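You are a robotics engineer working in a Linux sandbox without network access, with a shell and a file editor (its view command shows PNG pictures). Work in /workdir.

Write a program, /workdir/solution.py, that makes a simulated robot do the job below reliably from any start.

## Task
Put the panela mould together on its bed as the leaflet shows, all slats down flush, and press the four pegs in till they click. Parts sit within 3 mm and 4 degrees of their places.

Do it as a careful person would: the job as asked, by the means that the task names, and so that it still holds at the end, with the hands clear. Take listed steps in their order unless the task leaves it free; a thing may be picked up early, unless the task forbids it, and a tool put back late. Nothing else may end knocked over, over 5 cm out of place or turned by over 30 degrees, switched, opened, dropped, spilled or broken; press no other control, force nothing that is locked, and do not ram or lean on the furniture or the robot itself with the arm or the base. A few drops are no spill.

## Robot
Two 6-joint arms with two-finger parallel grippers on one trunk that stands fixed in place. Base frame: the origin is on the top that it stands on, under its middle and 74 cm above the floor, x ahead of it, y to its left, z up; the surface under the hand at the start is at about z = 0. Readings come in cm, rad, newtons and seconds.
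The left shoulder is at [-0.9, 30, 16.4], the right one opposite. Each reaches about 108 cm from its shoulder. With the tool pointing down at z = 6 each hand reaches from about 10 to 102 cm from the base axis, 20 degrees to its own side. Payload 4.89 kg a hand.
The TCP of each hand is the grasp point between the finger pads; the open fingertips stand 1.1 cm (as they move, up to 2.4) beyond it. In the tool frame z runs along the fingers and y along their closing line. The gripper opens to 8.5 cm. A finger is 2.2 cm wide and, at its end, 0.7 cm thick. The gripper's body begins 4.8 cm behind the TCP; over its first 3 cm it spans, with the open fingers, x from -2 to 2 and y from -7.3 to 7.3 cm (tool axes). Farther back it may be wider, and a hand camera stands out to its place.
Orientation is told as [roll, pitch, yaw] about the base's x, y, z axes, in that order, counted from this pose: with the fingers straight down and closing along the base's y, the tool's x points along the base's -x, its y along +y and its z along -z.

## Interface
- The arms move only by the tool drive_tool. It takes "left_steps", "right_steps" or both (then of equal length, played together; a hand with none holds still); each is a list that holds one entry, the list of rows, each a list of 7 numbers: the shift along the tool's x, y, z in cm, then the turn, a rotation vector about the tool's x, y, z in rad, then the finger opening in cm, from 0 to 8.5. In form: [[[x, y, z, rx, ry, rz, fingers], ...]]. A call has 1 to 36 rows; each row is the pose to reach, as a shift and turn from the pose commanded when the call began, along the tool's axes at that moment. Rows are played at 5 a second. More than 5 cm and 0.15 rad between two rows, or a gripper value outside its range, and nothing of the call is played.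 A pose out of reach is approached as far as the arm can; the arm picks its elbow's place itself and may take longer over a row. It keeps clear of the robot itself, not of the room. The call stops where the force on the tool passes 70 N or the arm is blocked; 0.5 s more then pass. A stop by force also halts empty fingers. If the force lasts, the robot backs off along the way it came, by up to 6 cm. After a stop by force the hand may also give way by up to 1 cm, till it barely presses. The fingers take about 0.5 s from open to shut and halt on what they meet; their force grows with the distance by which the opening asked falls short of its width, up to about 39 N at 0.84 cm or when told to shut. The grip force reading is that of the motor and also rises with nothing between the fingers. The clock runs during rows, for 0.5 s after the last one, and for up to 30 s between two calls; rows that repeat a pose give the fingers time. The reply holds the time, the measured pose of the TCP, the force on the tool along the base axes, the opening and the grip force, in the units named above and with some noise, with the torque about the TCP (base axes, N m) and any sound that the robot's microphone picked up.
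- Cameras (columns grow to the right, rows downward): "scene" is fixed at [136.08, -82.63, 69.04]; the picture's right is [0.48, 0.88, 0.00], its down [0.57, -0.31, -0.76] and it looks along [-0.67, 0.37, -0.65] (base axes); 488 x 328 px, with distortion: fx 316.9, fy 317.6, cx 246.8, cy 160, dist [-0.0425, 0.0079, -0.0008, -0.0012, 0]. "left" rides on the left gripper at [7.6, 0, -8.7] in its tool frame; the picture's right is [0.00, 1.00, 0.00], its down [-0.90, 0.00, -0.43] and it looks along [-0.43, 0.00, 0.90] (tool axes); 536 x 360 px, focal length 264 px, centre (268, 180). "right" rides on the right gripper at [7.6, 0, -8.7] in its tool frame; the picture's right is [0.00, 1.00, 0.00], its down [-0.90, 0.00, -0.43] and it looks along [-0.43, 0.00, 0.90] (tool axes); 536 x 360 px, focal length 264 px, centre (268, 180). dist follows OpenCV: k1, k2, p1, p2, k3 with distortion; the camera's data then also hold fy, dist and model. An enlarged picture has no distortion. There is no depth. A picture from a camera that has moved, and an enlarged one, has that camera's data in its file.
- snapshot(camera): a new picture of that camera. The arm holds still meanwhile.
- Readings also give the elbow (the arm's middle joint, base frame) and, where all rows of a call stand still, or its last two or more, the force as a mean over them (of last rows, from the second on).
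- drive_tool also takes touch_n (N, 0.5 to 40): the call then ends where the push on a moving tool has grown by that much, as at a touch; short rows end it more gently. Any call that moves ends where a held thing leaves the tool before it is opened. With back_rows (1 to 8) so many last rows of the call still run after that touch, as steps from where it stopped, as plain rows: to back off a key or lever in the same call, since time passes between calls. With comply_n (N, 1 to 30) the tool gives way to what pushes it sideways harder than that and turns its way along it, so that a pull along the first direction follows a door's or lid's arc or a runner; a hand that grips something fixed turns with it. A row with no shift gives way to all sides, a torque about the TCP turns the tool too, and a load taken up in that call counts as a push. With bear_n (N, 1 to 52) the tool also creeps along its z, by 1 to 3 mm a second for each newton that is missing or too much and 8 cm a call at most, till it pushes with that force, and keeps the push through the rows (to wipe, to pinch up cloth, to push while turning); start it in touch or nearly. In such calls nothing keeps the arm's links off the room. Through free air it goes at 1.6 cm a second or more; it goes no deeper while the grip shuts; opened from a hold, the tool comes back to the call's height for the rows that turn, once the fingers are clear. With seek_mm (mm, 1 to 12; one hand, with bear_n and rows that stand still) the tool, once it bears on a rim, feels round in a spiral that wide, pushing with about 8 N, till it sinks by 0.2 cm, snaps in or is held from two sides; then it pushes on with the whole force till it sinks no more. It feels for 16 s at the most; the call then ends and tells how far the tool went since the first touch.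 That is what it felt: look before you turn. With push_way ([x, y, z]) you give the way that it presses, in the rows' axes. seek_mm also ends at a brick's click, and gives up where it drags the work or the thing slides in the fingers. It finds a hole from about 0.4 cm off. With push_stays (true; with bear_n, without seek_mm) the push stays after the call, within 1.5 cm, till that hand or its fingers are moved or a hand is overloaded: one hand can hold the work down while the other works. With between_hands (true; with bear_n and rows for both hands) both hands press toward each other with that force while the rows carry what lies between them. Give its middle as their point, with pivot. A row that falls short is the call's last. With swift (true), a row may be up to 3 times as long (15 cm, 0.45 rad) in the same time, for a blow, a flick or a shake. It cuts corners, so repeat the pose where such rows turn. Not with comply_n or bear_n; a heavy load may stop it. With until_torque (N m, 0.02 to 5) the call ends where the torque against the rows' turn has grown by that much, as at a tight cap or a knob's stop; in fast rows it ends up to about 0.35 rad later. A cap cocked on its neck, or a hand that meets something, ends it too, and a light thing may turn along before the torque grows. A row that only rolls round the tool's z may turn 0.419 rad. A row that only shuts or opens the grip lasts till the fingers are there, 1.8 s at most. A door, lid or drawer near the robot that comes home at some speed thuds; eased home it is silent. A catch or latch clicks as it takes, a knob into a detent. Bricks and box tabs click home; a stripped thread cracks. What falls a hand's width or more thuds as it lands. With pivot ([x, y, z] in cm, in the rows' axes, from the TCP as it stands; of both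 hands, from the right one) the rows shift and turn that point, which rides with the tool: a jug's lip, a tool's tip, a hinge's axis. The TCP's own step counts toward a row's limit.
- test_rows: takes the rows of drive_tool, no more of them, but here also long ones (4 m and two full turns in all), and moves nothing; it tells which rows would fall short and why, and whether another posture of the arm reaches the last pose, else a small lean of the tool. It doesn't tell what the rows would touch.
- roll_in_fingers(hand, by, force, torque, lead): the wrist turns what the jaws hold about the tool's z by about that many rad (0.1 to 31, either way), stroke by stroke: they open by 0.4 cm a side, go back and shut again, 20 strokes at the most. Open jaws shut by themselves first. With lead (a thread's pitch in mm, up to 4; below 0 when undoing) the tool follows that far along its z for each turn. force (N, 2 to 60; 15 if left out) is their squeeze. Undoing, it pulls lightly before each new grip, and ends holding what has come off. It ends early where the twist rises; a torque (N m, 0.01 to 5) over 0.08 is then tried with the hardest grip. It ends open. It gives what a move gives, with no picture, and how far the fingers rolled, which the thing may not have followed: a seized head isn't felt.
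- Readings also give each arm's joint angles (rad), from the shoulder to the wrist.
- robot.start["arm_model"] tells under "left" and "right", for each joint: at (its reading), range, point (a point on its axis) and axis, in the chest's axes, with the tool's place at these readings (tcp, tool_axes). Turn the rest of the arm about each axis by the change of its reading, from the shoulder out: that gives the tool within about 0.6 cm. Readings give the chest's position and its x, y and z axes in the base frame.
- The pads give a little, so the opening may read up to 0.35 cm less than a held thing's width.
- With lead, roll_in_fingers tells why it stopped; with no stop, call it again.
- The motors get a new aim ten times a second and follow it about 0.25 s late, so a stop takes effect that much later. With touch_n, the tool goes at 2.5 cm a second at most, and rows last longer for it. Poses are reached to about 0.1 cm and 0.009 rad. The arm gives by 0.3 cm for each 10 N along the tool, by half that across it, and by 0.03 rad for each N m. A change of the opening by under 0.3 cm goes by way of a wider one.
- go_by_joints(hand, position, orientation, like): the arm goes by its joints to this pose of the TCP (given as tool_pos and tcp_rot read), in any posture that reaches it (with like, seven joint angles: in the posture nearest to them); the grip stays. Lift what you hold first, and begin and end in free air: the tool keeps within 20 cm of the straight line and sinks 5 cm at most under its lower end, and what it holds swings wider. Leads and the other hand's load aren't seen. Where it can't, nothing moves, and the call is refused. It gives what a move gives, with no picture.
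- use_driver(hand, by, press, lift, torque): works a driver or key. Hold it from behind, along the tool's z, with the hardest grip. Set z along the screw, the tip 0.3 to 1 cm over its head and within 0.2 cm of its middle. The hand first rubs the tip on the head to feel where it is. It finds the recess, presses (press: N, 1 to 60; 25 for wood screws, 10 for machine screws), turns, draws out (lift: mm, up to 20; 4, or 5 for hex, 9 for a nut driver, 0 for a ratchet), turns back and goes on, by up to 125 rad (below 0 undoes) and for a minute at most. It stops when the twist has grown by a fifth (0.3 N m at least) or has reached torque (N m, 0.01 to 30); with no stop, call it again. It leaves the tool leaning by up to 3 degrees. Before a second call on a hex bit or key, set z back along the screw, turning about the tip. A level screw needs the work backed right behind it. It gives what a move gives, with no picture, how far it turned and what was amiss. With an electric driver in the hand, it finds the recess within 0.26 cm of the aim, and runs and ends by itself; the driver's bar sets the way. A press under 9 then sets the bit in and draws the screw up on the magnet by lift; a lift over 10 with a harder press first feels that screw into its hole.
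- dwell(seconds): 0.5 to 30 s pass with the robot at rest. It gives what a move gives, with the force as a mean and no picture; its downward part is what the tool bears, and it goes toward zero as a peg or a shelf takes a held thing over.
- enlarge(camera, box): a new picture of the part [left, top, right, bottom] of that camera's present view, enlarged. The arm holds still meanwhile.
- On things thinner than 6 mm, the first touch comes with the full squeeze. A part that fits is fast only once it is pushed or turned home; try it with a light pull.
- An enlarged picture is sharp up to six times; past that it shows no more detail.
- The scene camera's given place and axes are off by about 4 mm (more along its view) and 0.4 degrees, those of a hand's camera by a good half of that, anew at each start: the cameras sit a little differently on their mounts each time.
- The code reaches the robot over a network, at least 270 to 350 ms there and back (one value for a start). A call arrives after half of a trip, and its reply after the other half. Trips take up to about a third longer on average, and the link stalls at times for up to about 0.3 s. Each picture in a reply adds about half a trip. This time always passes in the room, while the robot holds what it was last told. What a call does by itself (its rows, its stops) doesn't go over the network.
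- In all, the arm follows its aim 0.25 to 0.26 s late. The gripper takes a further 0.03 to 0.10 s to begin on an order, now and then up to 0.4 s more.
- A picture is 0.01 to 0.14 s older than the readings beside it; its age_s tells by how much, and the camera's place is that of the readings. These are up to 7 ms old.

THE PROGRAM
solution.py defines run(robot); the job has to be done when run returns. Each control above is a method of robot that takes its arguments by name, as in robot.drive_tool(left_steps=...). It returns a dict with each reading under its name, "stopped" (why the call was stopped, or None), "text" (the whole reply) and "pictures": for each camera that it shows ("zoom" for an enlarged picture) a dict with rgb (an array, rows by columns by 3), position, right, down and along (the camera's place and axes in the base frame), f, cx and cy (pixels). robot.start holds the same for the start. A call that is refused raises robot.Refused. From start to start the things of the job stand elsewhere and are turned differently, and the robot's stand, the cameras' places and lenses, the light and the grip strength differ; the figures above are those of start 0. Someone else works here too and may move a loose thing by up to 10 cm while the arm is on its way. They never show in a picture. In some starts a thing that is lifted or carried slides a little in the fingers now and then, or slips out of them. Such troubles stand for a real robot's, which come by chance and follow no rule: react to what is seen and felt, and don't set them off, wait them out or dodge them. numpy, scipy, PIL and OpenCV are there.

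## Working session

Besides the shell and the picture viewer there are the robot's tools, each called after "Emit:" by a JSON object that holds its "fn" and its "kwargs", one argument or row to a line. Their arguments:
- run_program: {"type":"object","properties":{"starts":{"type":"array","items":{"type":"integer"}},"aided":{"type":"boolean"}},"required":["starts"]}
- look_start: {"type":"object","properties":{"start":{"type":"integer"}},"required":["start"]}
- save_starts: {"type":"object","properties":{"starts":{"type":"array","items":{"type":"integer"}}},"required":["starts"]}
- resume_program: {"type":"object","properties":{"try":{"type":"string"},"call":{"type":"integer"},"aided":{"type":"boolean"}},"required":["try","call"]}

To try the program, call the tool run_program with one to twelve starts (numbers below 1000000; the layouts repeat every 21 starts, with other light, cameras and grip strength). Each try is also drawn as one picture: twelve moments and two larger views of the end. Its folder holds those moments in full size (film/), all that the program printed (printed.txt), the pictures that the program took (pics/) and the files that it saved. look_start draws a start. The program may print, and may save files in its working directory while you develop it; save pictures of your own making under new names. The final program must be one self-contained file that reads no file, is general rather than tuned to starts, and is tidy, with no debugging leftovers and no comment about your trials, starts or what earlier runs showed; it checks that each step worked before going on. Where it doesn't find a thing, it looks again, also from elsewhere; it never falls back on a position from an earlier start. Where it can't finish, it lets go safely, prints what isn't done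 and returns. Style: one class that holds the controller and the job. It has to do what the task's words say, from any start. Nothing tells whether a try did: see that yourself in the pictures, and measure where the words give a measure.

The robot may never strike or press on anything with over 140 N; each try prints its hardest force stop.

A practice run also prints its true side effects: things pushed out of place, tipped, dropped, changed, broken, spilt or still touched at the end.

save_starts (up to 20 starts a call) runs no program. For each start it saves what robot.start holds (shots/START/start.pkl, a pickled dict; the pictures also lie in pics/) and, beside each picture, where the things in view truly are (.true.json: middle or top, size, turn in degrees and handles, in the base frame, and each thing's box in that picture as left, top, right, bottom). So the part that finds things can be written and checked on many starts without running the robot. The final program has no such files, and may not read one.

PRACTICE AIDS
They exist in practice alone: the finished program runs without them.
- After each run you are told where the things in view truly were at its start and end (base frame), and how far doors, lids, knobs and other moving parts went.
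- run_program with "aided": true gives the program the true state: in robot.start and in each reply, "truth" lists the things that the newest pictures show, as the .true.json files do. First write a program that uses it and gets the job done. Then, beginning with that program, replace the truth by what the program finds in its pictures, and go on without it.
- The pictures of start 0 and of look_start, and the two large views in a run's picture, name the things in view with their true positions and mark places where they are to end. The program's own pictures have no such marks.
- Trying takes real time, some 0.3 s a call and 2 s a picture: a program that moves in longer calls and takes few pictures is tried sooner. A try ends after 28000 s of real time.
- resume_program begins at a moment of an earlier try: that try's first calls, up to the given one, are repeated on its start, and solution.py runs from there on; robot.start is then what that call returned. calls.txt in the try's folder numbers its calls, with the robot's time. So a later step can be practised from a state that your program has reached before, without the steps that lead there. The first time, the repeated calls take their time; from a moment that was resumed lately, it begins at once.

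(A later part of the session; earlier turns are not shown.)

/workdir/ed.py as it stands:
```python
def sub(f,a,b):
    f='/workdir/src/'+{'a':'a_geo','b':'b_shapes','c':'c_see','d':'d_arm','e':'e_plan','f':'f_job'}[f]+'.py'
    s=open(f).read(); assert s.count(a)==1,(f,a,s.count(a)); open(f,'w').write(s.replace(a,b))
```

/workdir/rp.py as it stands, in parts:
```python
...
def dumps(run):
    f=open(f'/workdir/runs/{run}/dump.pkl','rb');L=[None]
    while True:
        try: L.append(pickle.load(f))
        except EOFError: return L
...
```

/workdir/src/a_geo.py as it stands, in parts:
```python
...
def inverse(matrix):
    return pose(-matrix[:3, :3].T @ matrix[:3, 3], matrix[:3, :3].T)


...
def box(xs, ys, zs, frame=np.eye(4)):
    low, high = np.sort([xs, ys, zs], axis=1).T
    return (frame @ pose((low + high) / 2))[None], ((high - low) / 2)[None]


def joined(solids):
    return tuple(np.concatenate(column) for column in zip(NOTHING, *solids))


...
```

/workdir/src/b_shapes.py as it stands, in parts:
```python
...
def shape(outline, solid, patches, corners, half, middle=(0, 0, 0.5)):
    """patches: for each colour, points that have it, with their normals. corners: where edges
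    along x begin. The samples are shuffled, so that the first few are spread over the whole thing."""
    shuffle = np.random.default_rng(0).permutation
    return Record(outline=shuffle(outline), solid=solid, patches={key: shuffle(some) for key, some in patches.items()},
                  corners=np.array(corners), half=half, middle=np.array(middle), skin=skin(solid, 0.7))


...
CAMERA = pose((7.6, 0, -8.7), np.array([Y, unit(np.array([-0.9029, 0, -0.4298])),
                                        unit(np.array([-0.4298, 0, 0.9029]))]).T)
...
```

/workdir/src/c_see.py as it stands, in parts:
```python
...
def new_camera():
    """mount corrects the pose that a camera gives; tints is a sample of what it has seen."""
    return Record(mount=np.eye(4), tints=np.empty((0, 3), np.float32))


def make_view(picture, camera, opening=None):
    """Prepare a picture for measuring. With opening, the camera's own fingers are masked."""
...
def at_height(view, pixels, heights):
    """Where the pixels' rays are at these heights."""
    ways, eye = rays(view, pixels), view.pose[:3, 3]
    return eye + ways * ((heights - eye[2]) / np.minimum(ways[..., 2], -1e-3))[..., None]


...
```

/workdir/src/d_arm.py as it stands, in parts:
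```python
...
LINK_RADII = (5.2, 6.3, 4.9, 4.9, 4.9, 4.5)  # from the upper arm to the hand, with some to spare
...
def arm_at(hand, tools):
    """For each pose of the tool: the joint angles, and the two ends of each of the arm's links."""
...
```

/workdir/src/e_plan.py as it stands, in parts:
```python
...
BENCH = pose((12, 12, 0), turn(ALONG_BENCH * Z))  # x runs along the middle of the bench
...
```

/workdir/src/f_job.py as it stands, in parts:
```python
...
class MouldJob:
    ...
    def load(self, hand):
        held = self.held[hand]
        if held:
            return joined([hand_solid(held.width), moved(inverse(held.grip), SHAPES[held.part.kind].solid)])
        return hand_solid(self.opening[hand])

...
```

```bash
cd /workdir && python -c "
import cv2
a=cv2.imread('runs/021_start1009/film/10_731s.png');print(a.shape)
cv2.imwrite('v/a.png',cv2.resize(a,None,fx=1000/a.shape[1],fy=1000/a.shape[1],interpolation=cv2.INTER_CUBIC))"
```

```text
(400, 640, 3)
```

View /workdir/v/a.png

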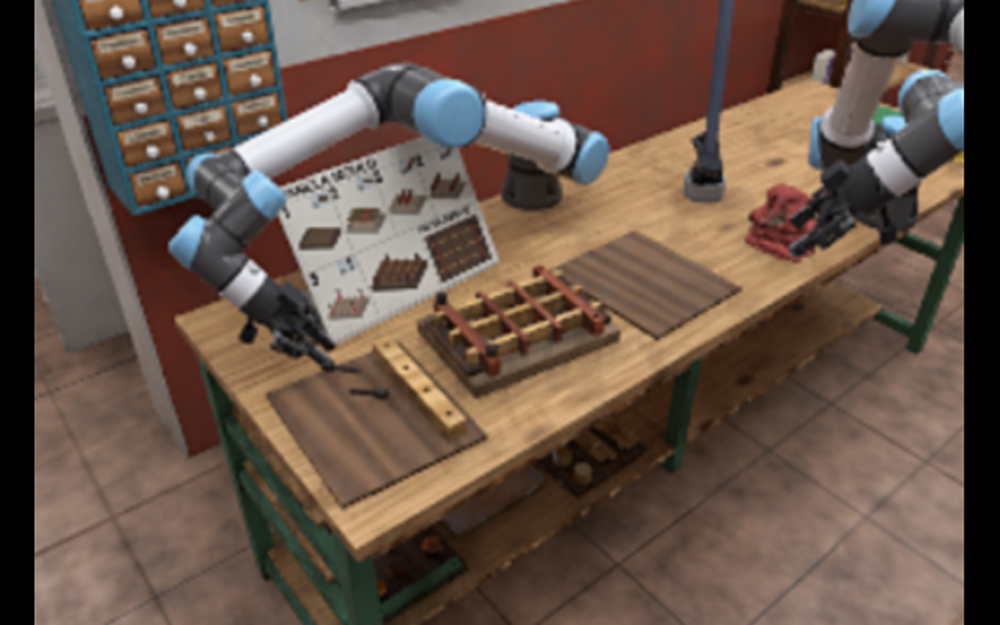

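```bash
cd /workdir && cat > q22.py <<'E'
from rp import *
v=make_view(load('runs/021_start1009/pics/000_scene.png'),new_camera())
def px(u,w): return np.array([[(u/1.5625-22.5)/1.2195,w/1.5625/1.2195]])
def ab(p): return np.round([(p[0]-p[1])/2**.5,(p[0]+p[1])/2**.5,p[2]],1)
print('wall foot',ab(at_height(v,px(190,455),np.array([-74.]))[0]),ab(at_height(v,px(215,447),np.array([-74.]))[0]))
print('bench back corner',ab(at_height(v,px(178,320),np.array([0.]))[0]), ab(at_height(v,px(830,80),np.array([0.]))[0]))
for name,p in (('cab front low left',px(135,213)),('cab back low left',px(100,185)),('cab front low right',px(283,130))):
    print(name,[ab(at_height(v,p,np.array([z]))[0]) for z in (0.,10,20,30,40)])
# how far back do the arm's links go in the logged poses
import re
for run in sorted(glob.glob('runs/02[01]*')):
    D=dumps(run[5:]); T=np.array([v['given']@inverse(CAMERA) for d in D[1:] for v in d['views'] if v['name']=='right'])
    links=arm_at('right',T)[1][1:]; pts=links.reshape(-1,3); b=(pts[:,0]+pts[:,1])/2**.5
    print(run[9:],ab(pts[b.argmin()]),end=' ')
E
python q22.py
```

```text
wall foot [118.5 -73.1 -74. ] [111.8 -71.7 -74. ]
bench back corner [120.6 -29.7   0. ] [-91.2 -25.5   0. ]
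cab front low left [array([113. , -77.4,   0. ]), array([116.9, -57.7,  10. ]), array([120.8, -38.1,  20. ]), array([124.7, -18.4,  30. ]), array([128.6,   1.2,  40. ])]
cab back low left [array([115.1, -97.2,   0. ]), array([118.8, -75.4,  10. ]), array([122.5, -53.7,  20. ]), array([126.1, -31.9,  30. ]), array([129.8, -10.2,  40. ])]
cab front low right [array([ 64.3, -99.4,   0. ]), array([ 73.3, -77.4,  10. ]), array([ 82.4, -55.5,  20. ]), array([ 91.5, -33.5,  30. ]), array([100.5, -11.5,  40. ])]
start21 [ 20.2 -34.   58.1] start22 [ 20.2 -34.2  58. ] start24 [ 24.5 -43.6  53.6] start25 [ 31.6 -48.2  52.3] start26 [ 31.  -50.2  50.9] start36 [ 26.7 -45.7  53. ] start52 [ 29.9 -51.9  49.4] start53 [ 24.1 -36.4  56.3] start59 [ 32.2 -34.9  57.8] start72 [ 22.4 -49.7  52.1] start1002 [ 24.6 -53.6  49.8] start1003 [ 32.4 -40.6  56.1] start1004 [ 20.2 -33.9  58.1] start1005 [ 20.8 -44.2  54.8] start1006 [ 30.6 -38.1  56.8] start1007 [ 25.2 -47.9  51.4] start1008 [ 20.2 -34.   58. ] start1009 [ 20.2 -33.8  58.1] start1010 [ 16.2 -38.4  52.8] start1011 [ 24.8 -43.7  53.7] start1012 [ 31.9 -47.8  52.5] start1013 [ 31.3 -49.9  51.1] 
```

```bash
cd /workdir && cat q5.py | head -40; (python q5.py p,l > o1.txt 2>&1; echo done >> o1.txt) & sleep 5; cd /workdir; python - <<'E'
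from ed import sub
sub('d','LINK_RADII = (5.2, 6.3, 4.9, 4.9, 4.9, 4.5)','LINK_RADII = (5.8, 6.6, 6.2, 5.6, 5.3, 4.5)')
sub('d','0.9 * np.array(LINK_RADII)','0.85 * np.array(LINK_RADII)')
sub('f','touch_n=8 if on_top else 4','touch_n=14 if on_top else 4')
sub('e','''FURNITURE = joined([box((-50, 200), (-200, 200), (-5, 0)), box((-9, 9), (-9, 9), (0, 99))])  # bench and trunk
''','')
sub('e','''ALL_ROUND =''','''FURNITURE = joined([box((-50, 200), (-200, 200), (-5, 0)),  # the bench
                    box((-9, 9), (-9, 9), (0, 99)),  # the trunk
                    box((-99, 199), (-120, -87), (0, 99), BENCH),  # the wall
                    box((60, 199), (-120, -73), (0, 99), BENCH)])  # the cabinet on it
ALL_ROUND =''')
E
timeout 560 python q5.py p,l > o2.txt 2>&1; wait; diff <(sed 's/[0-9.]*s//g' o1.txt) <(sed 's/[0-9.]*s//g' o2.txt) | cut -c1-260 | head -60
```

```text
from rp import *
G=pickle.load(open('gt.pkl','rb'))
def layout(s):
    T=[Record(kind=k,pose=(t if abs(t[2,2])>.9999 else p).copy(),score=1) for k,p,t in G[s][1]]
    for t in T:
        if t.kind=='peg' and t.pose[2,2]<0 and s in(0,9,12): t.pose=t.pose@pose((0,0,-5),turn(np.pi*X))
    return T
def desc(w): return 'NONE' if not w else 'c%.1f w%.1f o%.1f tool%s'%(w.cost,w.width,w.opening,P(w.tool))
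def state(s,kind):
    T=layout(s); bed=[t for t in T if t.kind=='bed'][0]; slots=slots_on(bed.pose,np.array([30,30,0]))
    order=list(PARTS); done=order[:order.index(kind)]
    T=[t for t in T if t.kind not in done]+[Record(kind=x.kind,pose=x.pose) for x in slots if x.kind in done]
    return T,[x for x in slots if x.kind==kind]
if __name__=='__main__':
  for kind in sys.argv[1].split(','):
    kind={'p':'peg','l':'long slat','c':'cross slat','e':'end beam'}[kind]
    for s in map(int,sys.argv[2:]) if sys.argv[2:] else range(21):
        T,slots=state(s,kind)
        later=np.minimum(seat_costs(kind,slots[-1],joined(worlds([t for t in T if t.kind!=kind]))),REGRIP)
        seated=[Record(kind='peg',pose=x.pose) for x in slots] if kind=='peg' else []
        for part in [t for t in T if t.kind==kind]:
            if kind=='peg' and part.pose[2,2]>.9: continue
            W=worlds([t for t in T+seated if t is not part and (kind!='peg' or t.kind!='peg' or t in seated)]) if 0 else worlds([t for t in T if t.kind!=kind]+seated)
            w=best_pick(part,later,*W,[])
            if not w or w.cost>6.5:
                d=None if w else best_shift(part,later,*W)
                print(s,kind,P(part.pose),desc(w),'' if w else 'drag '+str(d and (round(d.cost,1),d.shift)),flush=True)
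7c7
< 6 peg (74.91 -65.21 2.20|h-38.8 t79.4) c12.8 w7.1 o8.3 tool(73.27 -67.14 2.70|h138.4 t150.1) 
---
> 6 peg (74.91 -65.21 2.20|h-38.8 t79.4) NONE drag (np.float64(7.0), array([-2.957, -2.694,  0.   ]))
11,12c11,12
< 11 peg (74.34 -57.31 2.03|h-32.2 t79.3) NONE drag (np.float64(11.2), array([-6.568, -7.541,  0.   ]))
< 12 peg (77.43 -64.87 2.23|h-74.3 t77.2) c9.3 w1.0 o2.2 tool(75.21 -66.64 3.54|h-141.6 t177.8) 
---
> 11 peg (74.34 -57.31 2.03|h-32.2 t79.3) NONE drag (np.float64(11.3), array([-6.568, -7.541,  0.   ]))
> 12 peg (77.43 -64.87 2.23|h-74.3 t77.2) c9.9 w1.0 o2.2 tool(74.59 -67.75 3.17|h-133.8 t157.9) 
20,22c20,21
< 2 long lat (91.90 -70.30 2.80|h30.0 t0.0) c6.8 w1.2 o4.2 tool(91.92 -69.10 5.02|h-160.2 t135.9) 
< 9 long lat (99.32 -69.99 0.91|h55.0 t101.6) NONE drag (np.float64(17.3), array([-2.458, -1.72 ,  0.   ]))
< done
---
> 2 long lat (91.90 -70.30 2.80|h30.0 t0.0) NONE drag None
> 9 long lat (99.32 -69.99 0.91|h55.0 t101.6) NONE drag (np.float64(19.4), array([-2.458, -1.72 ,  0.   ]))
```

```bash
cd /workdir && ls && wc -l src/*.py && cat mk.sh && grep -n "LINK_RADII\|0\.85" src/*.py && cat q5.py
```

```text
__pycache__
base.py
chan.pkl
col.pkl
data
dbg.py
dev.py
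dims.py
ed.py
ex.py
exp1.py
gt.pkl
gt.py
kin.py
lg.sh
lt.py
mk.sh
mkr.py
mkx.sh
mont.py
o1.txt
o2.txt
pics
plan.py
pv.py
q1.py
q10.py
q11.py
q12.py
q13.py
q14.py
q15.py
q16.py
q17.py
q18.py
q19.py
q2.py
q20.py
q21.py
q22.py
q3.py
q4.py
q5.py
q6.py
q7.py
q8.py
q9.py
resume_.py
rp.py
runs
shots
sm.sh
solution.py
src
src_bak1
src_bak2
start0
t1.py
t10.py
t11.py
t12.py
t13.py
t2.py
t3.py
t4.py
t5.py
t6.py
t7.py
t8.py
t9.py
v
x1.py
xp.py
   154 src/a_geo.py
   214 src/b_shapes.py
   490 src/c_see.py
    72 src/d_arm.py
   418 src/e_plan.py
   652 src/f_job.py
  2000 total
#!/bin/bash
cat src/[a-f]_*.py > solution.py; [ "$1" = final ] || cat dbg.py $1 >> solution.py; python -m py_compile solution.py; python -m pyflakes solution.py 2>/dev/null | head
src/d_arm.py:10:LINK_RADII = (5.8, 6.6, 6.2, 5.6, 5.3, 4.5)  # from the upper arm to the hand, with some to spare
src/d_arm.py:40:                   for (a, b), r in zip(links, 0.85 * np.array(LINK_RADII))])
src/e_plan.py:74:        for (a, b), radius, count in zip(links[:, :, left], LINK_RADII, LINK_SPHERES):
from rp import *
G=pickle.load(open('gt.pkl','rb'))
def layout(s):
    T=[Record(kind=k,pose=(t if abs(t[2,2])>.9999 else p).copy(),score=1) for k,p,t in G[s][1]]
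    for t in T:
        if t.kind=='peg' and t.pose[2,2]<0 and s in(0,9,12): t.pose=t.pose@pose((0,0,-5),turn(np.pi*X))
    return T
def desc(w): return 'NONE' if not w else 'c%.1f w%.1f o%.1f tool%s'%(w.cost,w.width,w.opening,P(w.tool))
def state(s,kind):
    T=layout(s); bed=[t for t in T if t.kind=='bed'][0]; slots=slots_on(bed.pose,np.array([30,30,0]))
    order=list(PARTS); done=order[:order.index(kind)]
    T=[t for t in T if t.kind not in done]+[Record(kind=x.kind,pose=x.pose) for x in slots if x.kind in done]
    return T,[x for x in slots if x.kind==kind]
if __name__=='__main__':
  for kind in sys.argv[1].split(','):
    kind={'p':'peg','l':'long slat','c':'cross slat','e':'end beam'}[kind]
    for s in map(int,sys.argv[2:]) if sys.argv[2:] else range(21):
        T,slots=state(s,kind)
        later=np.minimum(seat_costs(kind,slots[-1],joined(worlds([t for t in T if t.kind!=kind]))),REGRIP)
        seated=[Record(kind='peg',pose=x.pose) for x in slots] if kind=='peg' else []
        for part in [t for t in T if t.kind==kind]:
            if kind=='peg' and part.pose[2,2]>.9: continue
            W=worlds([t for t in T+seated if t is not part and (kind!='peg' or t.kind!='peg' or t in seated)]) if 0 else worlds([t for t in T if t.kind!=kind]+seated)
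            w=best_pick(part,later,*W,[])
            if not w or w.cost>6.5:
                d=None if w else best_shift(part,later,*W)
                print(s,kind,P(part.pose),desc(w),'' if w else 'drag '+str(d and (round(d.cost,1),d.shift)),flush=True)
```

```bash
cd /workdir && cat src/d_arm.py && cat o1.txt | head -80
```

```text
# ---------------------------------------------------------------- the arms
# The figures are those of the right arm; the left one is its mirror image.

SHOULDER = np.array([6.0, -42.0, 16.4])
UPPER_ARM, FOREARM, UPPER_ARM_SIDE, WRIST_SIDE, WRIST_DROP, HAND_LENGTH = 42.5, 39.2, 13.8, 13.4, 10.0, 24.2
JOINT_RANGES = np.array([(-2.9, 2.9), (-1.6, 1.9), (0.3, 2.8), (-1.05, 4.65), (0.35, 2.8), (-2.95, 2.95)])
MIRROR = {"right": np.array([1, 1, 1]), "left": np.array([1, -1, 1])}
LINK_RADII = (5.8, 6.6, 6.2, 5.6, 5.3, 4.5)  # from the upper arm to the hand, with some to spare
LINK_SPHERES = (12, 4, 14, 6, 5, 5)  # how many spheres stand for each link


def arm_at(hand, tools):
    """For each pose of the tool: the joint angles, and the two ends of each of the arm's links."""
    x, y, z, place = np.moveaxis(tools[:, :3] * MIRROR[hand][:, None], 2, 0)
    wrist = place - HAND_LENGTH * z - SHOULDER
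    pan = np.arctan2(wrist[:, 1], wrist[:, 0]) - np.arcsin(WRIST_SIDE / np.maximum(norm(wrist[:, :2]), WRIST_SIDE))
    ahead = np.stack([np.cos(pan), np.sin(pan), 0 * pan], axis=1)
    side = np.cross(Z, ahead)
    drop = unit(np.cross(z, side))
    out, up = dot(wrist - WRIST_DROP * drop, ahead), (wrist - WRIST_DROP * drop)[:, 2]
    bend = np.arccos(np.clip((out ** 2 + up ** 2 - UPPER_ARM ** 2 - FOREARM ** 2) / (2 * UPPER_ARM * FOREARM), -1, 1))
    lift = np.arctan2(out, up) - np.arctan2(FOREARM * np.sin(bend), UPPER_ARM + FOREARM * np.cos(bend))
    nod = wrap(lift + bend + np.pi / 2 - np.arctan2(dot(drop, ahead), drop[:, 2]) - 1.8) + 1.8
    roll = np.arctan2(MIRROR[hand][1] * dot(drop, y), -dot(drop, x))
    joints = np.stack([pan, lift, bend, nod, np.arccos(np.clip(dot(z, side), -1, 1)), roll], axis=1)
    elbow = UPPER_ARM * (np.sin(lift)[:, None] * ahead + np.cos(lift)[:, None] * Z)
    knuckle = wrist - WRIST_DROP * drop
    outer = UPPER_ARM_SIDE * side
    links = [(outer + elbow / 3, outer + elbow), (outer + elbow, elbow + 2 * side),
             (elbow, knuckle - WRIST_SIDE * side), (knuckle - (WRIST_SIDE + 1.5) * side, knuckle),
             (knuckle - 2 * drop, wrist), (wrist - 2 * z, wrist + 10.5 * z)]
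    return joints, (np.array(links) + SHOULDER) * MIRROR[hand]


def arm_solid(hand, tool):
    links = arm_at(hand, tool[None])[1][:, :, 0]
    return joined([box((-r, r), (-r, r), (-r, norm(b - a) + r), pose(a, turn_onto(Z, unit(b - a))))
                   for (a, b), r in zip(links, 0.85 * np.array(LINK_RADII))])


def within_range(joints):
    return ((joints > JOINT_RANGES[:, 0]) & (joints < JOINT_RANGES[:, 1])).all(axis=-1)


def stance(hand, tool):
    """A pose as place, lean and yaw, with the yaw counted on as far as the wrist is wound."""
    lean = turn_of(turn_onto(-Z, tool[:3, 2]))
    yaw = heading((turn(-lean) @ tool[:3, :3] @ DOWN)[:, 0])
    joints = arm_at(hand, tool[None])[0][0]
    wound = MIRROR[hand][1] * (joints[0] - joints[5])
    return np.array([*tool[:3, 3], *lean[:2], wound + wrap(yaw - wound)])


def path_through(hand, tools, step=3.5):
    """Poses along straight lines through the given ones, close enough together to be rows."""
    keys = [stance(hand, tool) for tool in tools]
    stances = []
    for a, b in zip(keys, keys[1:]):
        rows = max(norm(b[:3] - a[:3]) / step, (norm(b[3:5] - a[3:5]) + abs(b[5] - a[5])) / 0.135)
        stances += list(np.linspace(a, b, int(rows) + 2)[1:])
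    stances = np.array(stances)
    turns = Rotation.from_rotvec(stances[:, 3:] * (1, 1, 0)) * Rotation.from_rotvec(stances[:, 3:] * Z)
    return stacked(stances[:, :3], turns.as_matrix() @ DOWN)


def looking_at(target, away, bearing, dip):
    """The tool's pose that has its camera look at target from that far away."""
    along = np.array([np.cos(bearing) * np.cos(dip), np.sin(bearing) * np.cos(dip), -np.sin(dip)])
    right = np.array([-np.sin(bearing), np.cos(bearing), 0])
    return pose(target - away * along, np.array([right, np.cross(along, right), along]).T) @ inverse(CAMERA)
0 peg (101.97 -53.13 2.01|h-31.1 t87.5) c8.8 w2.0 o3.2 tool(101.47 -52.91 4.02|h57.5 t164.8) 
2 peg (82.76 -47.17 2.05|h-39.8 t85.1) c12.8 w7.1 o8.3 tool(80.62 -48.72 3.27|h134.5 t175.1) 
3 peg (85.49 -55.35 2.20|h-41.6 t83.2) c12.3 w7.1 o8.3 tool(87.51 -53.90 2.89|h130.4 t179.8) 
4 peg (91.28 -58.61 2.15|h-58.2 t84.8) c7.2 w2.0 o4.0 tool(91.10 -58.66 4.23|h17.4 t174.8) 
4 peg (67.88 -59.74 1.96|h-38.5 t82.6) c9.2 w2.0 o3.2 tool(67.42 -60.16 4.15|h-137.1 t172.6) 
5 peg (74.68 -54.14 2.04|h-31.5 t82.9) c9.9 w1.0 o1.7 tool(77.44 -50.54 3.69|h-127.4 t172.9) 
6 peg (74.91 -65.21 2.20|h-38.8 t79.4) c12.8 w7.1 o8.3 tool(73.27 -67.14 2.70|h138.4 t150.1) 
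9 peg (75.84 -49.05 0.99|h-35.0 t85.2) c15.8 w7.1 o7.8 tool(74.63 -51.45 2.11|h136.0 t164.3) 
10 peg (84.53 -56.92 2.17|h-18.7 t83.6) c12.4 w2.0 o2.7 tool(84.61 -58.12 4.28|h65.1 t164.7) 
11 peg (76.12 -51.80 1.16|h-118.8 t97.4) c9.4 w1.0 o2.2 tool(78.31 -51.58 3.66|h-174.2 t172.6) 
11 peg (74.34 -57.31 2.03|h-32.2 t79.3) NONE drag (np.float64(11.2), array([-6.568, -7.541,  0.   ]))
12 peg (77.43 -64.87 2.23|h-74.3 t77.2) c9.3 w1.0 o2.2 tool(75.21 -66.64 3.54|h-141.6 t177.8) 
12 peg (100.52 -50.10 2.23|h-30.1 t84.9) c7.7 w2.0 o3.2 tool(99.97 -49.95 4.24|h55.8 t164.2) 
12 peg (78.94 -47.29 1.11|h-58.1 t83.6) c9.4 w1.0 o1.7 tool(81.48 -46.29 3.02|h-158.7 t173.6) 
16 peg (75.66 -49.84 1.13|h-115.2 t97.7) c10.8 w1.0 o1.7 tool(78.37 -49.21 3.73|h13.1 t172.3) 
17 peg (69.76 -62.54 1.14|h-7.5 t97.9) c9.3 w2.0 o2.7 tool(69.71 -63.01 3.15|h-96.1 t177.9) 
19 peg (96.36 -45.50 1.15|h36.7 t83.8) c11.5 w7.1 o8.3 tool(94.71 -43.66 1.86|h41.9 t179.2) 
20 peg (76.19 -63.17 2.17|h-44.4 t82.0) c11.4 w7.1 o8.3 tool(74.20 -64.68 2.82|h122.7 t179.0) 
20 peg (93.09 -74.23 1.03|h-104.5 t95.3) c12.5 w7.1 o8.3 tool(90.77 -74.64 2.69|h105.7 t164.1) 
2 long slat (91.90 -70.30 2.80|h30.0 t0.0) c6.8 w1.2 o4.2 tool(91.92 -69.10 5.02|h-160.2 t135.9) 
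9 long slat (99.32 -69.99 0.91|h55.0 t101.6) NONE drag (np.float64(17.3), array([-2.458, -1.72 ,  0.   ]))
done
```

```bash
cd /workdir && cat src/e_plan.py
```

```text
# ---------------------------------------------------------------- keeping clear

BERTH = 1.8  # the gap kept on the way
LEAST = 0.14  # the narrowest gap that a finger goes into
HOVER = 4.5  # how far from a part the fingers stop before they slide onto it
ALONG_BENCH = -45 * DEG
BENCH = pose((12, 12, 0), turn(ALONG_BENCH * Z))  # x runs along the middle of the bench
FURNITURE = joined([box((-50, 200), (-200, 200), (-5, 0)),  # the bench
                    box((-9, 9), (-9, 9), (0, 99)),  # the trunk
                    box((-99, 199), (-120, -87), (0, 99), BENCH),  # the wall
                    box((60, 199), (-120, -73), (0, 99), BENCH)])  # the cabinet on it
ALL_ROUND = np.arange(0, 360, 15) * DEG
UNSEEN = box((-50, 33), (0, 70), (0, 14))  # the bench before the left arm, which the survey leaves out


def off_bench(point):
    """How far a point is outside the part of the bench that is well clear of its edges."""
    return distance(box((10, 115), (-30, 13), (-9, 99), BENCH), point[None])[0]


def worlds(things):
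    """What stands on the bench, and the floor that it stands on: the bench's top and the boards.
    The floor is set a little low, since a fingertip may brush it."""
    frames, halves = joined([FURNITURE, solid_of(things)])
    flat = is_flat((frames, halves))
    return (frames[~flat], halves[~flat]), (raised(frames[flat], -0.1), halves[flat])


def bounds(solid):
    extent = np.einsum("nij,nj->ni", np.abs(solid[0][:, :3, :3]), solid[1])
    return solid[0][:, :3, 3] - extent, solid[0][:, :3, 3] + extent


def near_pairs(world, low, high):
    """The pairs of a box of the world and a span (from low to high) whose bounds overlap."""
    lows, highs = bounds(world)
    near = np.flatnonzero(((lows < high.max(axis=0)) & (highs > low.min(axis=0))).all(axis=1))
    meet = np.ones((len(near), len(low)), bool)
    for k in range(3):
        meet &= (lows[near, k, None] < high[:, k]) & (highs[near, k, None] > low[:, k])
    i, j = np.nonzero(meet)
    return near[i], j


def gaps(solid, poses, world, ample):
    """For each pose of the solid, how far it is from the world at least, up to ample; below 0 they overlap."""
    least = np.full(len(poses), ample)
    if not len(poses):
        return least
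    frames, halves = (poses[:, None] @ solid[0]).reshape(-1, 4, 4), np.tile(solid[1], (len(poses), 1))
    low, high = bounds((frames, halves))
    i, j = near_pairs(world, low - ample, high + ample)
    between = np.einsum("ni,nij->nj", frames[j, :3, 3] - world[0][i, :3, 3], world[0][i, :3, :3])
    near = norm(np.maximum(np.abs(between) - world[1][i], 0)) < norm(halves)[j] + ample
    i, j, between = i[near], j[near], between[near]
    axes = frames[j, :3, :3].transpose(0, 2, 1) @ world[0][i, :3, :3]
    own = np.broadcast_to(np.eye(3), axes.shape)
    ways = unit(np.concatenate([own, axes, np.cross(own[:, :, None], axes[:, None]).reshape(-1, 9, 3) + 1e-6], axis=1))
    apart = (np.abs(dot(ways, between[:, None])) - dot(np.abs(ways), world[1][i, None])
             - dot(np.abs(ways @ axes.transpose(0, 2, 1)), halves[j, None]))
    np.minimum.at(least, j // len(solid[1]), apart.max(axis=1))
    return least


def clearance(hand, tools, load, world, ample=1.0):
    """For each pose of the tool, the least gap that the arm and the load (a solid in the tool's
    frame) leave to the world, up to ample. It is far below 0 for a pose out of reach."""
    joints, links = arm_at(hand, tools)
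    least, left = np.full(len(tools), -99.0), np.flatnonzero(within_range(joints))
    if len(left):
        least[left] = gaps(load, tools[left], world, ample)
        for (a, b), radius, count in zip(links[:, :, left], LINK_RADII, LINK_SPHERES):
            centres = np.linspace(a, b, count, axis=1).reshape(-1, 3)
            i, j = near_pairs(world, centres - radius - ample, centres + radius + ample)
            local = np.einsum("ni,nij->nj", centres[j] - world[0][i, :3, 3], world[0][i, :3, :3])
            np.minimum.at(least, left[j // count], norm(np.maximum(np.abs(local) - world[1][i], 0)) - radius)
    return least


@cache
def hand_solid(opening):
    return joined([fingers(min(opening, WIDEST)), BODY])


def route(hand, start, goal, load, world, flare):
    """Rows that take the tool from start to goal, or None. From the gaps at its ends
    the way has to widen by flare for each cm, till it has a good berth."""
    ends = np.array([start, goal])
    end_gaps = clearance(hand, ends, load, world, BERTH + 0.2)

    def clear(tools):
        away = norm(tools[:, None, :3, 3] - ends[:, :3, 3])
        needed = np.minimum((end_gaps - 0.1 + flare * away).min(axis=1), BERTH)
        return clearance(hand, tools, load, world, BERTH + 0.2) > np.maximum(needed, min(end_gaps[0], 0) - 0.1)

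    if end_gaps[1] < 0:
        return None
    stops = []
    for (here, there), rise, pull in product((ends, ends[::-1]), (0, 4, 9, 16, 26), (0, 9, 22)):
        place = here[:3, 3] + rise * Z + pull * unit((SHOULDER * MIRROR[hand] - here[:3, 3]) * (1, 1, 0))
        plumb = turn_onto(here[:3, 2], -Z) @ here[:3, :3]
        stops += [pose(place, axes) for axes in (here[:3, :3], plumb, there[:3, :3])]
    stops = np.concatenate([ends, np.array(stops)[clear(np.array(stops))]])
    stances = np.array([stance(hand, stop) for stop in stops])
    apart = stances[:, None] - stances
    lengths = norm(apart[..., :3]) + 8 * norm(apart[..., 3:]) + 2
    checked = set()
    while len(checked) < 400:
        total, before = dijkstra(np.where(np.isfinite(lengths), lengths, 0), indices=1, return_predecessors=True)
        if not np.isfinite(total[0]):
            break
        chain = [0]
        while chain[-1] != 1:
            chain.append(before[chain[-1]])
        for a, b in zip(chain, chain[1:]):
            if (a, b) not in checked:
                checked.add((a, b))
                if not clear(path_through(hand, stops[[a, b]], 1.5)).all():
                    lengths[a, b] = lengths[b, a] = np.inf
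                    break
        else:
            return path_through(hand, stops[chain])
    return None


def viewpoints(target, points, count, aways, tool, load, world):
    """Poses of the right hand, the nearest first, whose camera sees the points from different sides."""
    options = combinations(aways, np.arange(0, 360, 20) * DEG, np.array([42, 54, 66, 78, 89]) * DEG)
    tools = np.array([looking_at(target, *option) for option in options])
    fine = (clearance("right", tools, load, world, BERTH + 1) > BERTH) & (tools[:, 2, 3] > 13)
    tools, eyes = tools[fine], (tools[fine] @ CAMERA)[:, :3, 3]
    seen = np.array([1 - hidden(world, points, eye, 0.1).mean() for eye in eyes])
    merits, chosen = 3 * seen - 0.04 * options[fine, 0] - 0.3 * options[fine, 2], []
    for _ in range(min(count, len(tools))):
        travel = norm(np.array([stance("right", other) - stance("right", tool) for other in tools])[:, 3:])
        alikeness = (unit(eyes - target) @ unit(eyes[chosen] - target).T).max(axis=1, initial=0.5)
        chosen.append(np.argmax(merits - 0.12 * travel - 2 * (1 - np.arccos(np.minimum(alikeness, 1)))))
        tool = tools[chosen[-1]]
    return tools[chosen]


# ---------------------------------------------------------------- grips
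# A grip is the pose of the tool in the frame of the part that it holds.

def pinches(kind, frame, width, face, enough, tips, slants, cost=0.0):
    """Grips that shut along the frame's y on a face (points, of which enough make a full hold), with the
    fingertips at one of the (x, z) tips and the fingers at one of the slants (degrees) from straight down."""
    tools = np.array([pose((x, 0, z), turn(slant * DEG * Y) @ DOWN) for (x, z), slant in product(tips, slants)])
    across, _, along = np.moveaxis(within((tools, None), face), 2, 0)
    touched = (np.abs(across) < 1.0) & (np.abs(along + 1.6) < 1.5)
    count = np.maximum(touched.sum(axis=1), 1)
    middles = carry(frame, touched @ face / count[:, None])
    lopsided = dot(touched, across) / count
    costs = cost + 3 * np.maximum(1 - count / enough, 0) + lopsided ** 2 + 0.1 * abs(middles[:, 0])
    tilts = 0.55 * (-along * touched).max(axis=1) / width
    tools = frame @ tools @ pose((0, 0, -fingertip(width)))
    keep = touched.sum(axis=1) > enough / 2
    keep[keep] = gaps(hand_solid(width + 0.7), tools[keep], SHAPES[kind].solid, 0.3) > 0.25
    return tools[keep], np.full(keep.sum(), width), costs[keep], middles[keep], tilts[keep]


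@cache
def grips_of(kind):
    """The grips of a part, with their widths, their costs, the middles of what the pads touch, and
    by how much the hand may be tilted against the part, which then turns as the fingers shut."""
    rolled = [pose(axes=turn(quarter * np.pi / 2 * X)) for quarter in range(4)]
    if kind == "peg":
        head, shaft = spaced(-0.9, 0.8, 0.1)[:, None] * Z, spaced(-5.2, -1.1, 0.1)[:, None] * Z
        families = [(rolled[0], 2 * HEAD_RADIUS, head, 16, product(spaced(-1.2, 1.2, 0.3), repeat=2),
                     range(-120, 121, 10)),
                    (rolled[0], 2 * SHAFT_RADIUS, shaft, 18, product(spaced(-0.6, 0.6, 0.2), spaced(-4.9, -2.5, 0.6)),
                     [side * slant for side in (1, -1) for slant in range(60, 181, 15)], 1.0)]
        ends = np.array([*ring(HEAD_HALF * Z, HEAD_RADIUS - BEVEL)[:, 0], *[-PEG_TIP * Z] * 12])
        for frame, skew, pitch in product(rolled[1::2], range(-18, 19, 6), range(-14, 15, 7)):
            frame = pose(SHAPES[kind].middle, turn(skew * DEG * frame[:3, 2]) @ turn(pitch * DEG * X)) @ frame
            families.append((frame, PEG_TIP + HEAD_HALF + 0.1, carry(inverse(frame), ends), 28,
                             product(spaced(-1.2, 1.2, 0.2), spaced(-1.05, 0.3, 0.15)), [0], 3 + abs(skew) / 12))
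    else:
        families, (x, y, z) = [], SHAPES[kind].half
        for frame, (width, height) in zip(rolled, [(y, z), (z, y)] * 2):
            face = combinations(spaced(0.1 - x, x - 0.1, 0.25), [0], spaced(0.1 - height, height - 0.1, 0.2))
            for side in (1, -1):
                face = face[distance(SHAPES[kind].solid, carry(frame, face + side * (width - 0.05) * Y)) < 0]
            depths = (1.5, 1.9, 2.4, 2.9) if height == z else (0.75, 0.95, 1.5)
            tips = list(product(spaced(1 - x, x - 1, 0.52), height - np.array(depths)))
            families.append((frame, 2 * width, face, 85 if height == z else 38, tips, range(-60, 61, 15)))
            families += [(frame, 2 * width, face, 85 if height == z else 38, [(end * (x - 3), 0)], [90 * end])
                         for end in (1, -1)]
        if kind == "long slat":
            tooth = x - BEAM_AT[1] - (2.2 + PLAY) / 2
            face = combinations(spaced(0.1 - y, y - 0.1, 0.2), [0], spaced(0.1, z - 0.3, 0.2))
            families += [(pose((end * (x - tooth / 2), 0, 0), turn(np.pi / 2 * Z)), tooth, face, 22,
                          product(spaced(-0.6, 0.6, 0.2), spaced(0.3, 2.1, 0.3)), range(-150, 151, 10), 3.0)
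                         for end in (1, -1)]
    columns = zip(*[pinches(kind, *family) for family in families])
    return Record(**dict(zip(("poses", "widths", "costs", "middles", "tilts"), map(np.concatenate, columns))))


def spins_of(kind):
    """The turns about its own z that leave a part as it was."""
    return np.array([pose(axes=turn(angle * Z)) for angle in (ALL_ROUND if kind == "peg" else (0, np.pi))])


def squared(kind, place):
    """A part's pose; a peg's is spun so that its y is level."""
    if kind != "peg":
        return place
    return pose(place[:3, 3], turn(heading(place[:3, 2]) * Z) @ turn(np.arccos(min(place[2, 2], 1)) * Y))


def raised(tools, rise):
    return pose((0, 0, rise)) @ tools


def drawn_back(tools, by):
    """The poses from which the fingers slide onto a part: above it where they can, else behind it."""
    closing = tools[..., :3, 1]
    way = np.where(np.abs(tools[..., 2:3, 2]) > 0.3, unit(Z - closing[..., 2:] * closing), -tools[..., :3, 2])
    tools = tools.copy()
    tools[..., :3, 3] += by * way
    return tools


def awkwardness(hand, tools):
    """A cost for leaning the tool and for nearing the ends of the joints' ranges."""
    joints = arm_at(hand, tools)[0]
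    slack = np.minimum(joints - JOINT_RANGES[:, 0], JOINT_RANGES[:, 1] - joints).min(axis=1)
    lean = np.arccos(np.clip(-tools[:, 2, 2], -1, 1))
    return np.where(slack > 0, 1.2 * lean ** 2 + 0.3 * lean + 3 * np.maximum(0.3 - slack, 0), np.inf)


def tightness(gap):
    return np.where(gap > LEAST, 0.9 / np.clip(gap, LEAST, 0.9) - 1, np.inf)


def put_costs(hand, tools, width, rises, world):
    """The cost of bringing a part down by these rises to each pose of the tool, and letting go there."""
    costs = awkwardness(hand, tools)
    least = np.ones(len(tools))
    for rise, opening in [(0, width), *product(rises, [width + 1.0])]:
        left = np.flatnonzero(np.isfinite(costs) & (least > LEAST))
        least[left] = np.minimum(least[left], clearance(hand, raised(tools[left], rise), hand_solid(opening), world))
    return costs + tightness(least)


def seat_costs(kind, slot, world):
    """For each grip of a part, the cost of bringing it into the slot with the right hand."""
    grips, spins = grips_of(kind), spins_of(kind)[::2 if kind == "peg" else 1]
    costs = np.full(len(grips.costs), np.inf)
    fit_for_it = (grips.poses[:, 2, 2] < -0.4) & np.isclose(grips.widths, 2 * SHAPES[kind].half[1])
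    if fit_for_it.any():
        tools = (raised(slot.pose, slot.release) @ spins[:, None] @ grips.poses[fit_for_it]).reshape(-1, 4, 4)
        each = put_costs("right", tools, 2 * SHAPES[kind].half[1], (0, 2, slot.hover - slot.release), world)
        costs[fit_for_it] = each.reshape(len(spins), -1).min(axis=0)
    return costs


def pick_costs(tools, width, world, floor, part):
    """For each pose of the tool: the cost of sliding the fingers onto a part there, and the best opening for it."""
    openings = np.minimum(width + np.array([0.7, 1.2, 2.0, 3.0]), WIDEST)
    costs = np.full((len(openings), len(tools)), np.inf)
    left, least = np.arange(len(tools)), np.ones(len(tools))
    for row, opening in enumerate([width, *openings], -1):
        low = clearance("right", tools[left], hand_solid(opening), floor)
        least[left] = np.minimum(least[left], np.where(low > LEAST, low + 0.2, low))
        left = left[least[left] > LEAST]
        least[left] = np.minimum(least[left], clearance("right", tools[left], hand_solid(opening), world))
        left = left[least[left] > LEAST]
        if row >= 0:
            on_way = [clearance("right", drawn_back(tools[left], back), hand_solid(opening), joined([world, part]))
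                      for back in (0, 2, HOVER)]
            costs[row, left] = tightness(np.min([least[left], *on_way], axis=0)) + 0.03 * opening
    return costs.min(axis=0), openings[costs.argmin(axis=0)]


def best_pick(part, later, world, floor, spurned):
    """The cheapest way for the right hand to take a part, given what each grip costs later on; or None.
    The floor is what lies flat under the part, and spurned are poses of the tool that have failed."""
    grips, spins = grips_of(part.kind), squared(part.kind, part.pose) @ spins_of(part.kind)
    tilts = np.zeros(1) if part.kind == "peg" else np.arange(-49, 50, 7) * DEG
    usable = np.isfinite(later)[:, None] & (np.abs(tilts) < np.maximum(grips.tilts, 0.13)[:, None])
    g, t, s = np.nonzero(np.repeat(usable[..., None], len(spins), axis=2))
    askew = turns_about(X, tilts[t])
    tools = spins[s] @ stacked(grips.middles[g], askew) @ stacked(-grips.middles[g], np.eye(3)) @ grips.poses[g]
    costs = later[g] + grips.costs[g] + 3 * np.abs(tilts[t]) + awkwardness("right", tools)
    costs[tools[:, 2, 2] > -0.35] = np.inf
    for tool in spurned:
        costs += 3 * (norm(tools[:, :3, 3] - tool[:3, 3]) < 2) * (np.abs(tools[:, :3, 1] @ tool[:3, 1]) > 0.9)
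    order, best = np.argsort(costs)[:np.isfinite(costs).sum()], Record(cost=np.inf)
    for batch in np.array_split(order, len(order) // 400 + 1):
        batch = batch[costs[batch] < best.cost - 0.2]
        for width in np.unique(grips.widths[g[batch]]):
            some = batch[grips.widths[g[batch]] == width]
            totals, openings = pick_costs(tools[some], width, world, floor, solid_of([part]))
            totals += costs[some]
            if totals.min() < best.cost:
                i = totals.argmin()
                best = Record(cost=totals[i], tool=tools[some[i]], grip=grips.poses[g[some[i]]], width=width,
                              opening=openings[i])
    return best if np.isfinite(best.cost) else None


def top_of(part, share):
    """A spot on top of a part: on a peg's head, or that share of the way from a slat's middle to its end."""
    if part.kind == "peg":
        return part.pose[:3, 3] + HEAD_HALF * Z
    half = SHAPES[part.kind].half
    return carry(part.pose, share * half * X) + half[1:] @ np.abs(part.pose[2, 1:3]) * Z


def touches(spots, leans, yaws):
    """Poses of the right hand that put its shut fingertips on the spots, leaning outward by these degrees."""
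    outward = np.cross(unit((spots[0] - SHOULDER) * (1, 1, 0)), Z)
    return np.array([pose(spot, turn(lean * DEG * outward) @ turn(yaw * Z) @ DOWN) @ pose(-fingertip(0) * Z)
                     for spot, lean, yaw in product(spots, leans, yaws)])


def stroke_costs(tools, shift, world):
    """For each pose of the right hand, the cost of coming down to it with shut fingers and shifting from there."""
    costs = awkwardness("right", tools)
    for by in (3 * Z, *spaced(0, 1, 2 / max(norm(shift), 2))[:, None] * shift):
        left = np.flatnonzero(np.isfinite(costs))
        gap = clearance("right", shifted(tools[left], by), hand_solid(0), world)
        costs[left] = np.maximum(costs[left], awkwardness("right", tools[left]) + tightness(gap))
    return costs


def best_stroke(part, shift, world):
    """How a fingertip best shifts a part: a slat by drawing on its top, a peg by pushing its head."""
    if part.kind == "peg":
        way, aside = unit(shift), np.cross(Z, unit(shift))
        behind = part.pose[:3, 3] - 2.8 * way
        spots = [behind + off * aside + rise * Z for off, rise in product((0, -0.4, 0.4, -0.8, 0.8), (0.2, 0.55))]
        tools = touches(spots, (0, -8, 15), heading(aside) + np.array([0, np.pi]))
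        costs = 2 * norm(tools[:, :3, 3] + fingertip(0) * tools[:, :3, 2] - behind)
        costs[gaps(hand_solid(0), tools, solid_of([part]), 1.0) < LEAST] = np.inf
        shift = shift + way
    else:
        tools = touches([top_of(part, share) for share in (0, -0.5, 0.5)], (0, 20, 35), ALL_ROUND)
        costs = 0.3 * norm((tools[:, :3, 3] - part.pose[:3, 3])[:, :2])
    costs += stroke_costs(tools, shift, world)
    return Record(cost=costs.min(), tool=tools[costs.argmin()], shift=shift)


def best_shift(part, later, world, floor):
    """The stroke that best brings a part to where it can be gripped, or None."""
    around, middle = joined([world, floor]), part.pose[:3, 3]
    body = box(*[(-0.5, 0.5)] * 3) if part.kind == "peg" else SHAPES[part.kind].solid  # a peg's shaft will follow
    lies_flat = part.kind != "peg" and abs(part.pose[2, 1]) > 0.7
    options = []
    for length, angle in product((3, 6, 9, 13, 18), np.arange(0, 360, 5) * DEG):
        shift = length * turn((heading(level_axis(part.kind, part.pose)) + angle) * Z) @ X
        places = np.array([shifted(part.pose, share * shift + 0.15 * Z) for share in spaced(0, 1, 1 / length)])
        room = gaps(body, places, around, 1.0)
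        if room.min() > min(room[0], 0.1) - 0.1:
            cost = 0.3 * length + 6 * (not lies_flat) * abs(np.sin(angle))
            options.append((cost + 2 * max(off_bench(middle + shift) - off_bench(middle), 0), shift))
    best, tried = Record(cost=np.inf), []
    for cost, shift in sorted(options, key=lambda option: option[0]):
        if cost + 3 < best.cost and len(tried) < 24 and all(norm(shift - other) > 2 for other in tried):
            stroke = best_stroke(part, shift, around)
            if cost + stroke.cost + 3 < best.cost:
                tried.append(shift)
                way = best_pick(Record(kind=part.kind, pose=shifted(part.pose, shift)), later, world, floor, [])
                stroke.cost += cost + (way.cost if way else 30)
                best = min(best, stroke, key=lambda one: one.cost)
    return best if np.isfinite(best.cost) else None


def places_to_rest(hand, held, boards, world):
    """Poses of the tool that lay what it holds on a free patch of a board, the best first."""
    kind = held.part.kind
    if kind == "peg":
        rests = turn(83 * DEG * Y) @ spins_of(kind)[:, :3, :3]
    else:
        rests = np.array([turn(slope * DEG * Y) @ turn(roll * DEG * X)
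                          for slope, roll in product((0, -25, 25, -50, 50), (0, 90, 180, 270))])
    spots = np.concatenate([carry(board.pose, list(product((-7, 0, 7), (-6, 0, 6), [BOARD_TOP]))) for board in boards])
    depths = -(SHAPES[kind].outline[:, 0] @ rests[:, 2].T).min(axis=0)
    rest, spot, yaw, drop = combinations(range(len(rests)), range(len(spots)), range(0, 360, 30), (1, 6, 15)).T
    places = stacked(spots[spot] + (depths[rest] + drop / 10)[:, None] * Z, turns_about(Z, yaw * DEG) @ rests[rest])
    tools = places @ held.grip
    costs = awkwardness(hand, tools) + drop / 3 + 0.05 * norm(spots - boards[0].pose[:3, 3])[spot]
    if kind != "peg":
        costs += 2 * (places[:, 2, 2] < 0.99) + 8 * np.abs(places[:, 2, 0])
    best = np.argsort(costs)[:1500]
    best = best[np.isfinite(costs[best])]
    crowding = 4 - gaps(SHAPES[kind].solid, places[best], world[0], 4.0)
    costs = costs[best] + np.where(crowding < 3.5, crowding, np.inf)
    costs += put_costs(hand, tools[best], held.width, (0, 4.5), joined(world))
    return tools[best][np.argsort(costs)[:np.isfinite(costs).sum()]]


def handovers(held, spots, world):
    """Ways for the left hand to take a slat by its end and hold it upright for the right one, the best first."""
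    kind, grips = held.part.kind, grips_of(held.part.kind)
    spot, height, yaw, roll = combinations(range(len(spots)), (16, 18, 21), range(0, 360, 15), (0, 90, 180, 270)).T
    upright = stacked(spots[spot] + height[:, None] * Z, turns_about(Z, yaw * DEG))
    offered = upright @ stacked(np.zeros((len(roll), 3)), turns_about(X, roll * DEG))
    load = joined([hand_solid(held.width + 1), moved(inverse(held.grip), SHAPES[kind].solid)])
    costs = awkwardness("right", offered @ held.grip) + 0.2 * height + 0.3 * spot
    costs[clearance("right", offered @ held.grip, load, world, 2.0) < BERTH] = np.inf
    ways = []
    for i in np.flatnonzero(np.abs(grips.poses[:, 0, 2]) > 0.99):
        grip, width = grips.poses[i], grips.widths[i]
        if gaps(hand_solid(width + 3), grip[None], moved(held.grip, hand_solid(held.width + 2)), 2.0)[0] < BERTH:
            continue
        total = costs + grips.costs[i] + 0.5 * width
        for tools in (offered @ grip, drawn_back(offered @ grip, 6), upright @ grip, drawn_back(upright @ grip, 6)):
            total += awkwardness("left", tools) / 2
            total[clearance("left", tools, hand_solid(width + 3), joined([world, UNSEEN])) < 0.9] = np.inf
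        wound = arm_at("left", offered @ grip)[0][:, 5] - arm_at("left", upright @ grip)[0][:, 5]
        total += 0.5 * np.abs(wound) + awkwardness("right", upright @ pose((0, 0, 8), DOWN)).clip(max=9)
        ways += [Record(cost=total[k], offer=offered[k] @ held.grip, upright=upright[k] @ grip, grip=grip, width=width)
                 for k in np.argsort(total)[:10] if np.isfinite(total[k])]
    return sorted(ways, key=lambda way: way.cost)
```

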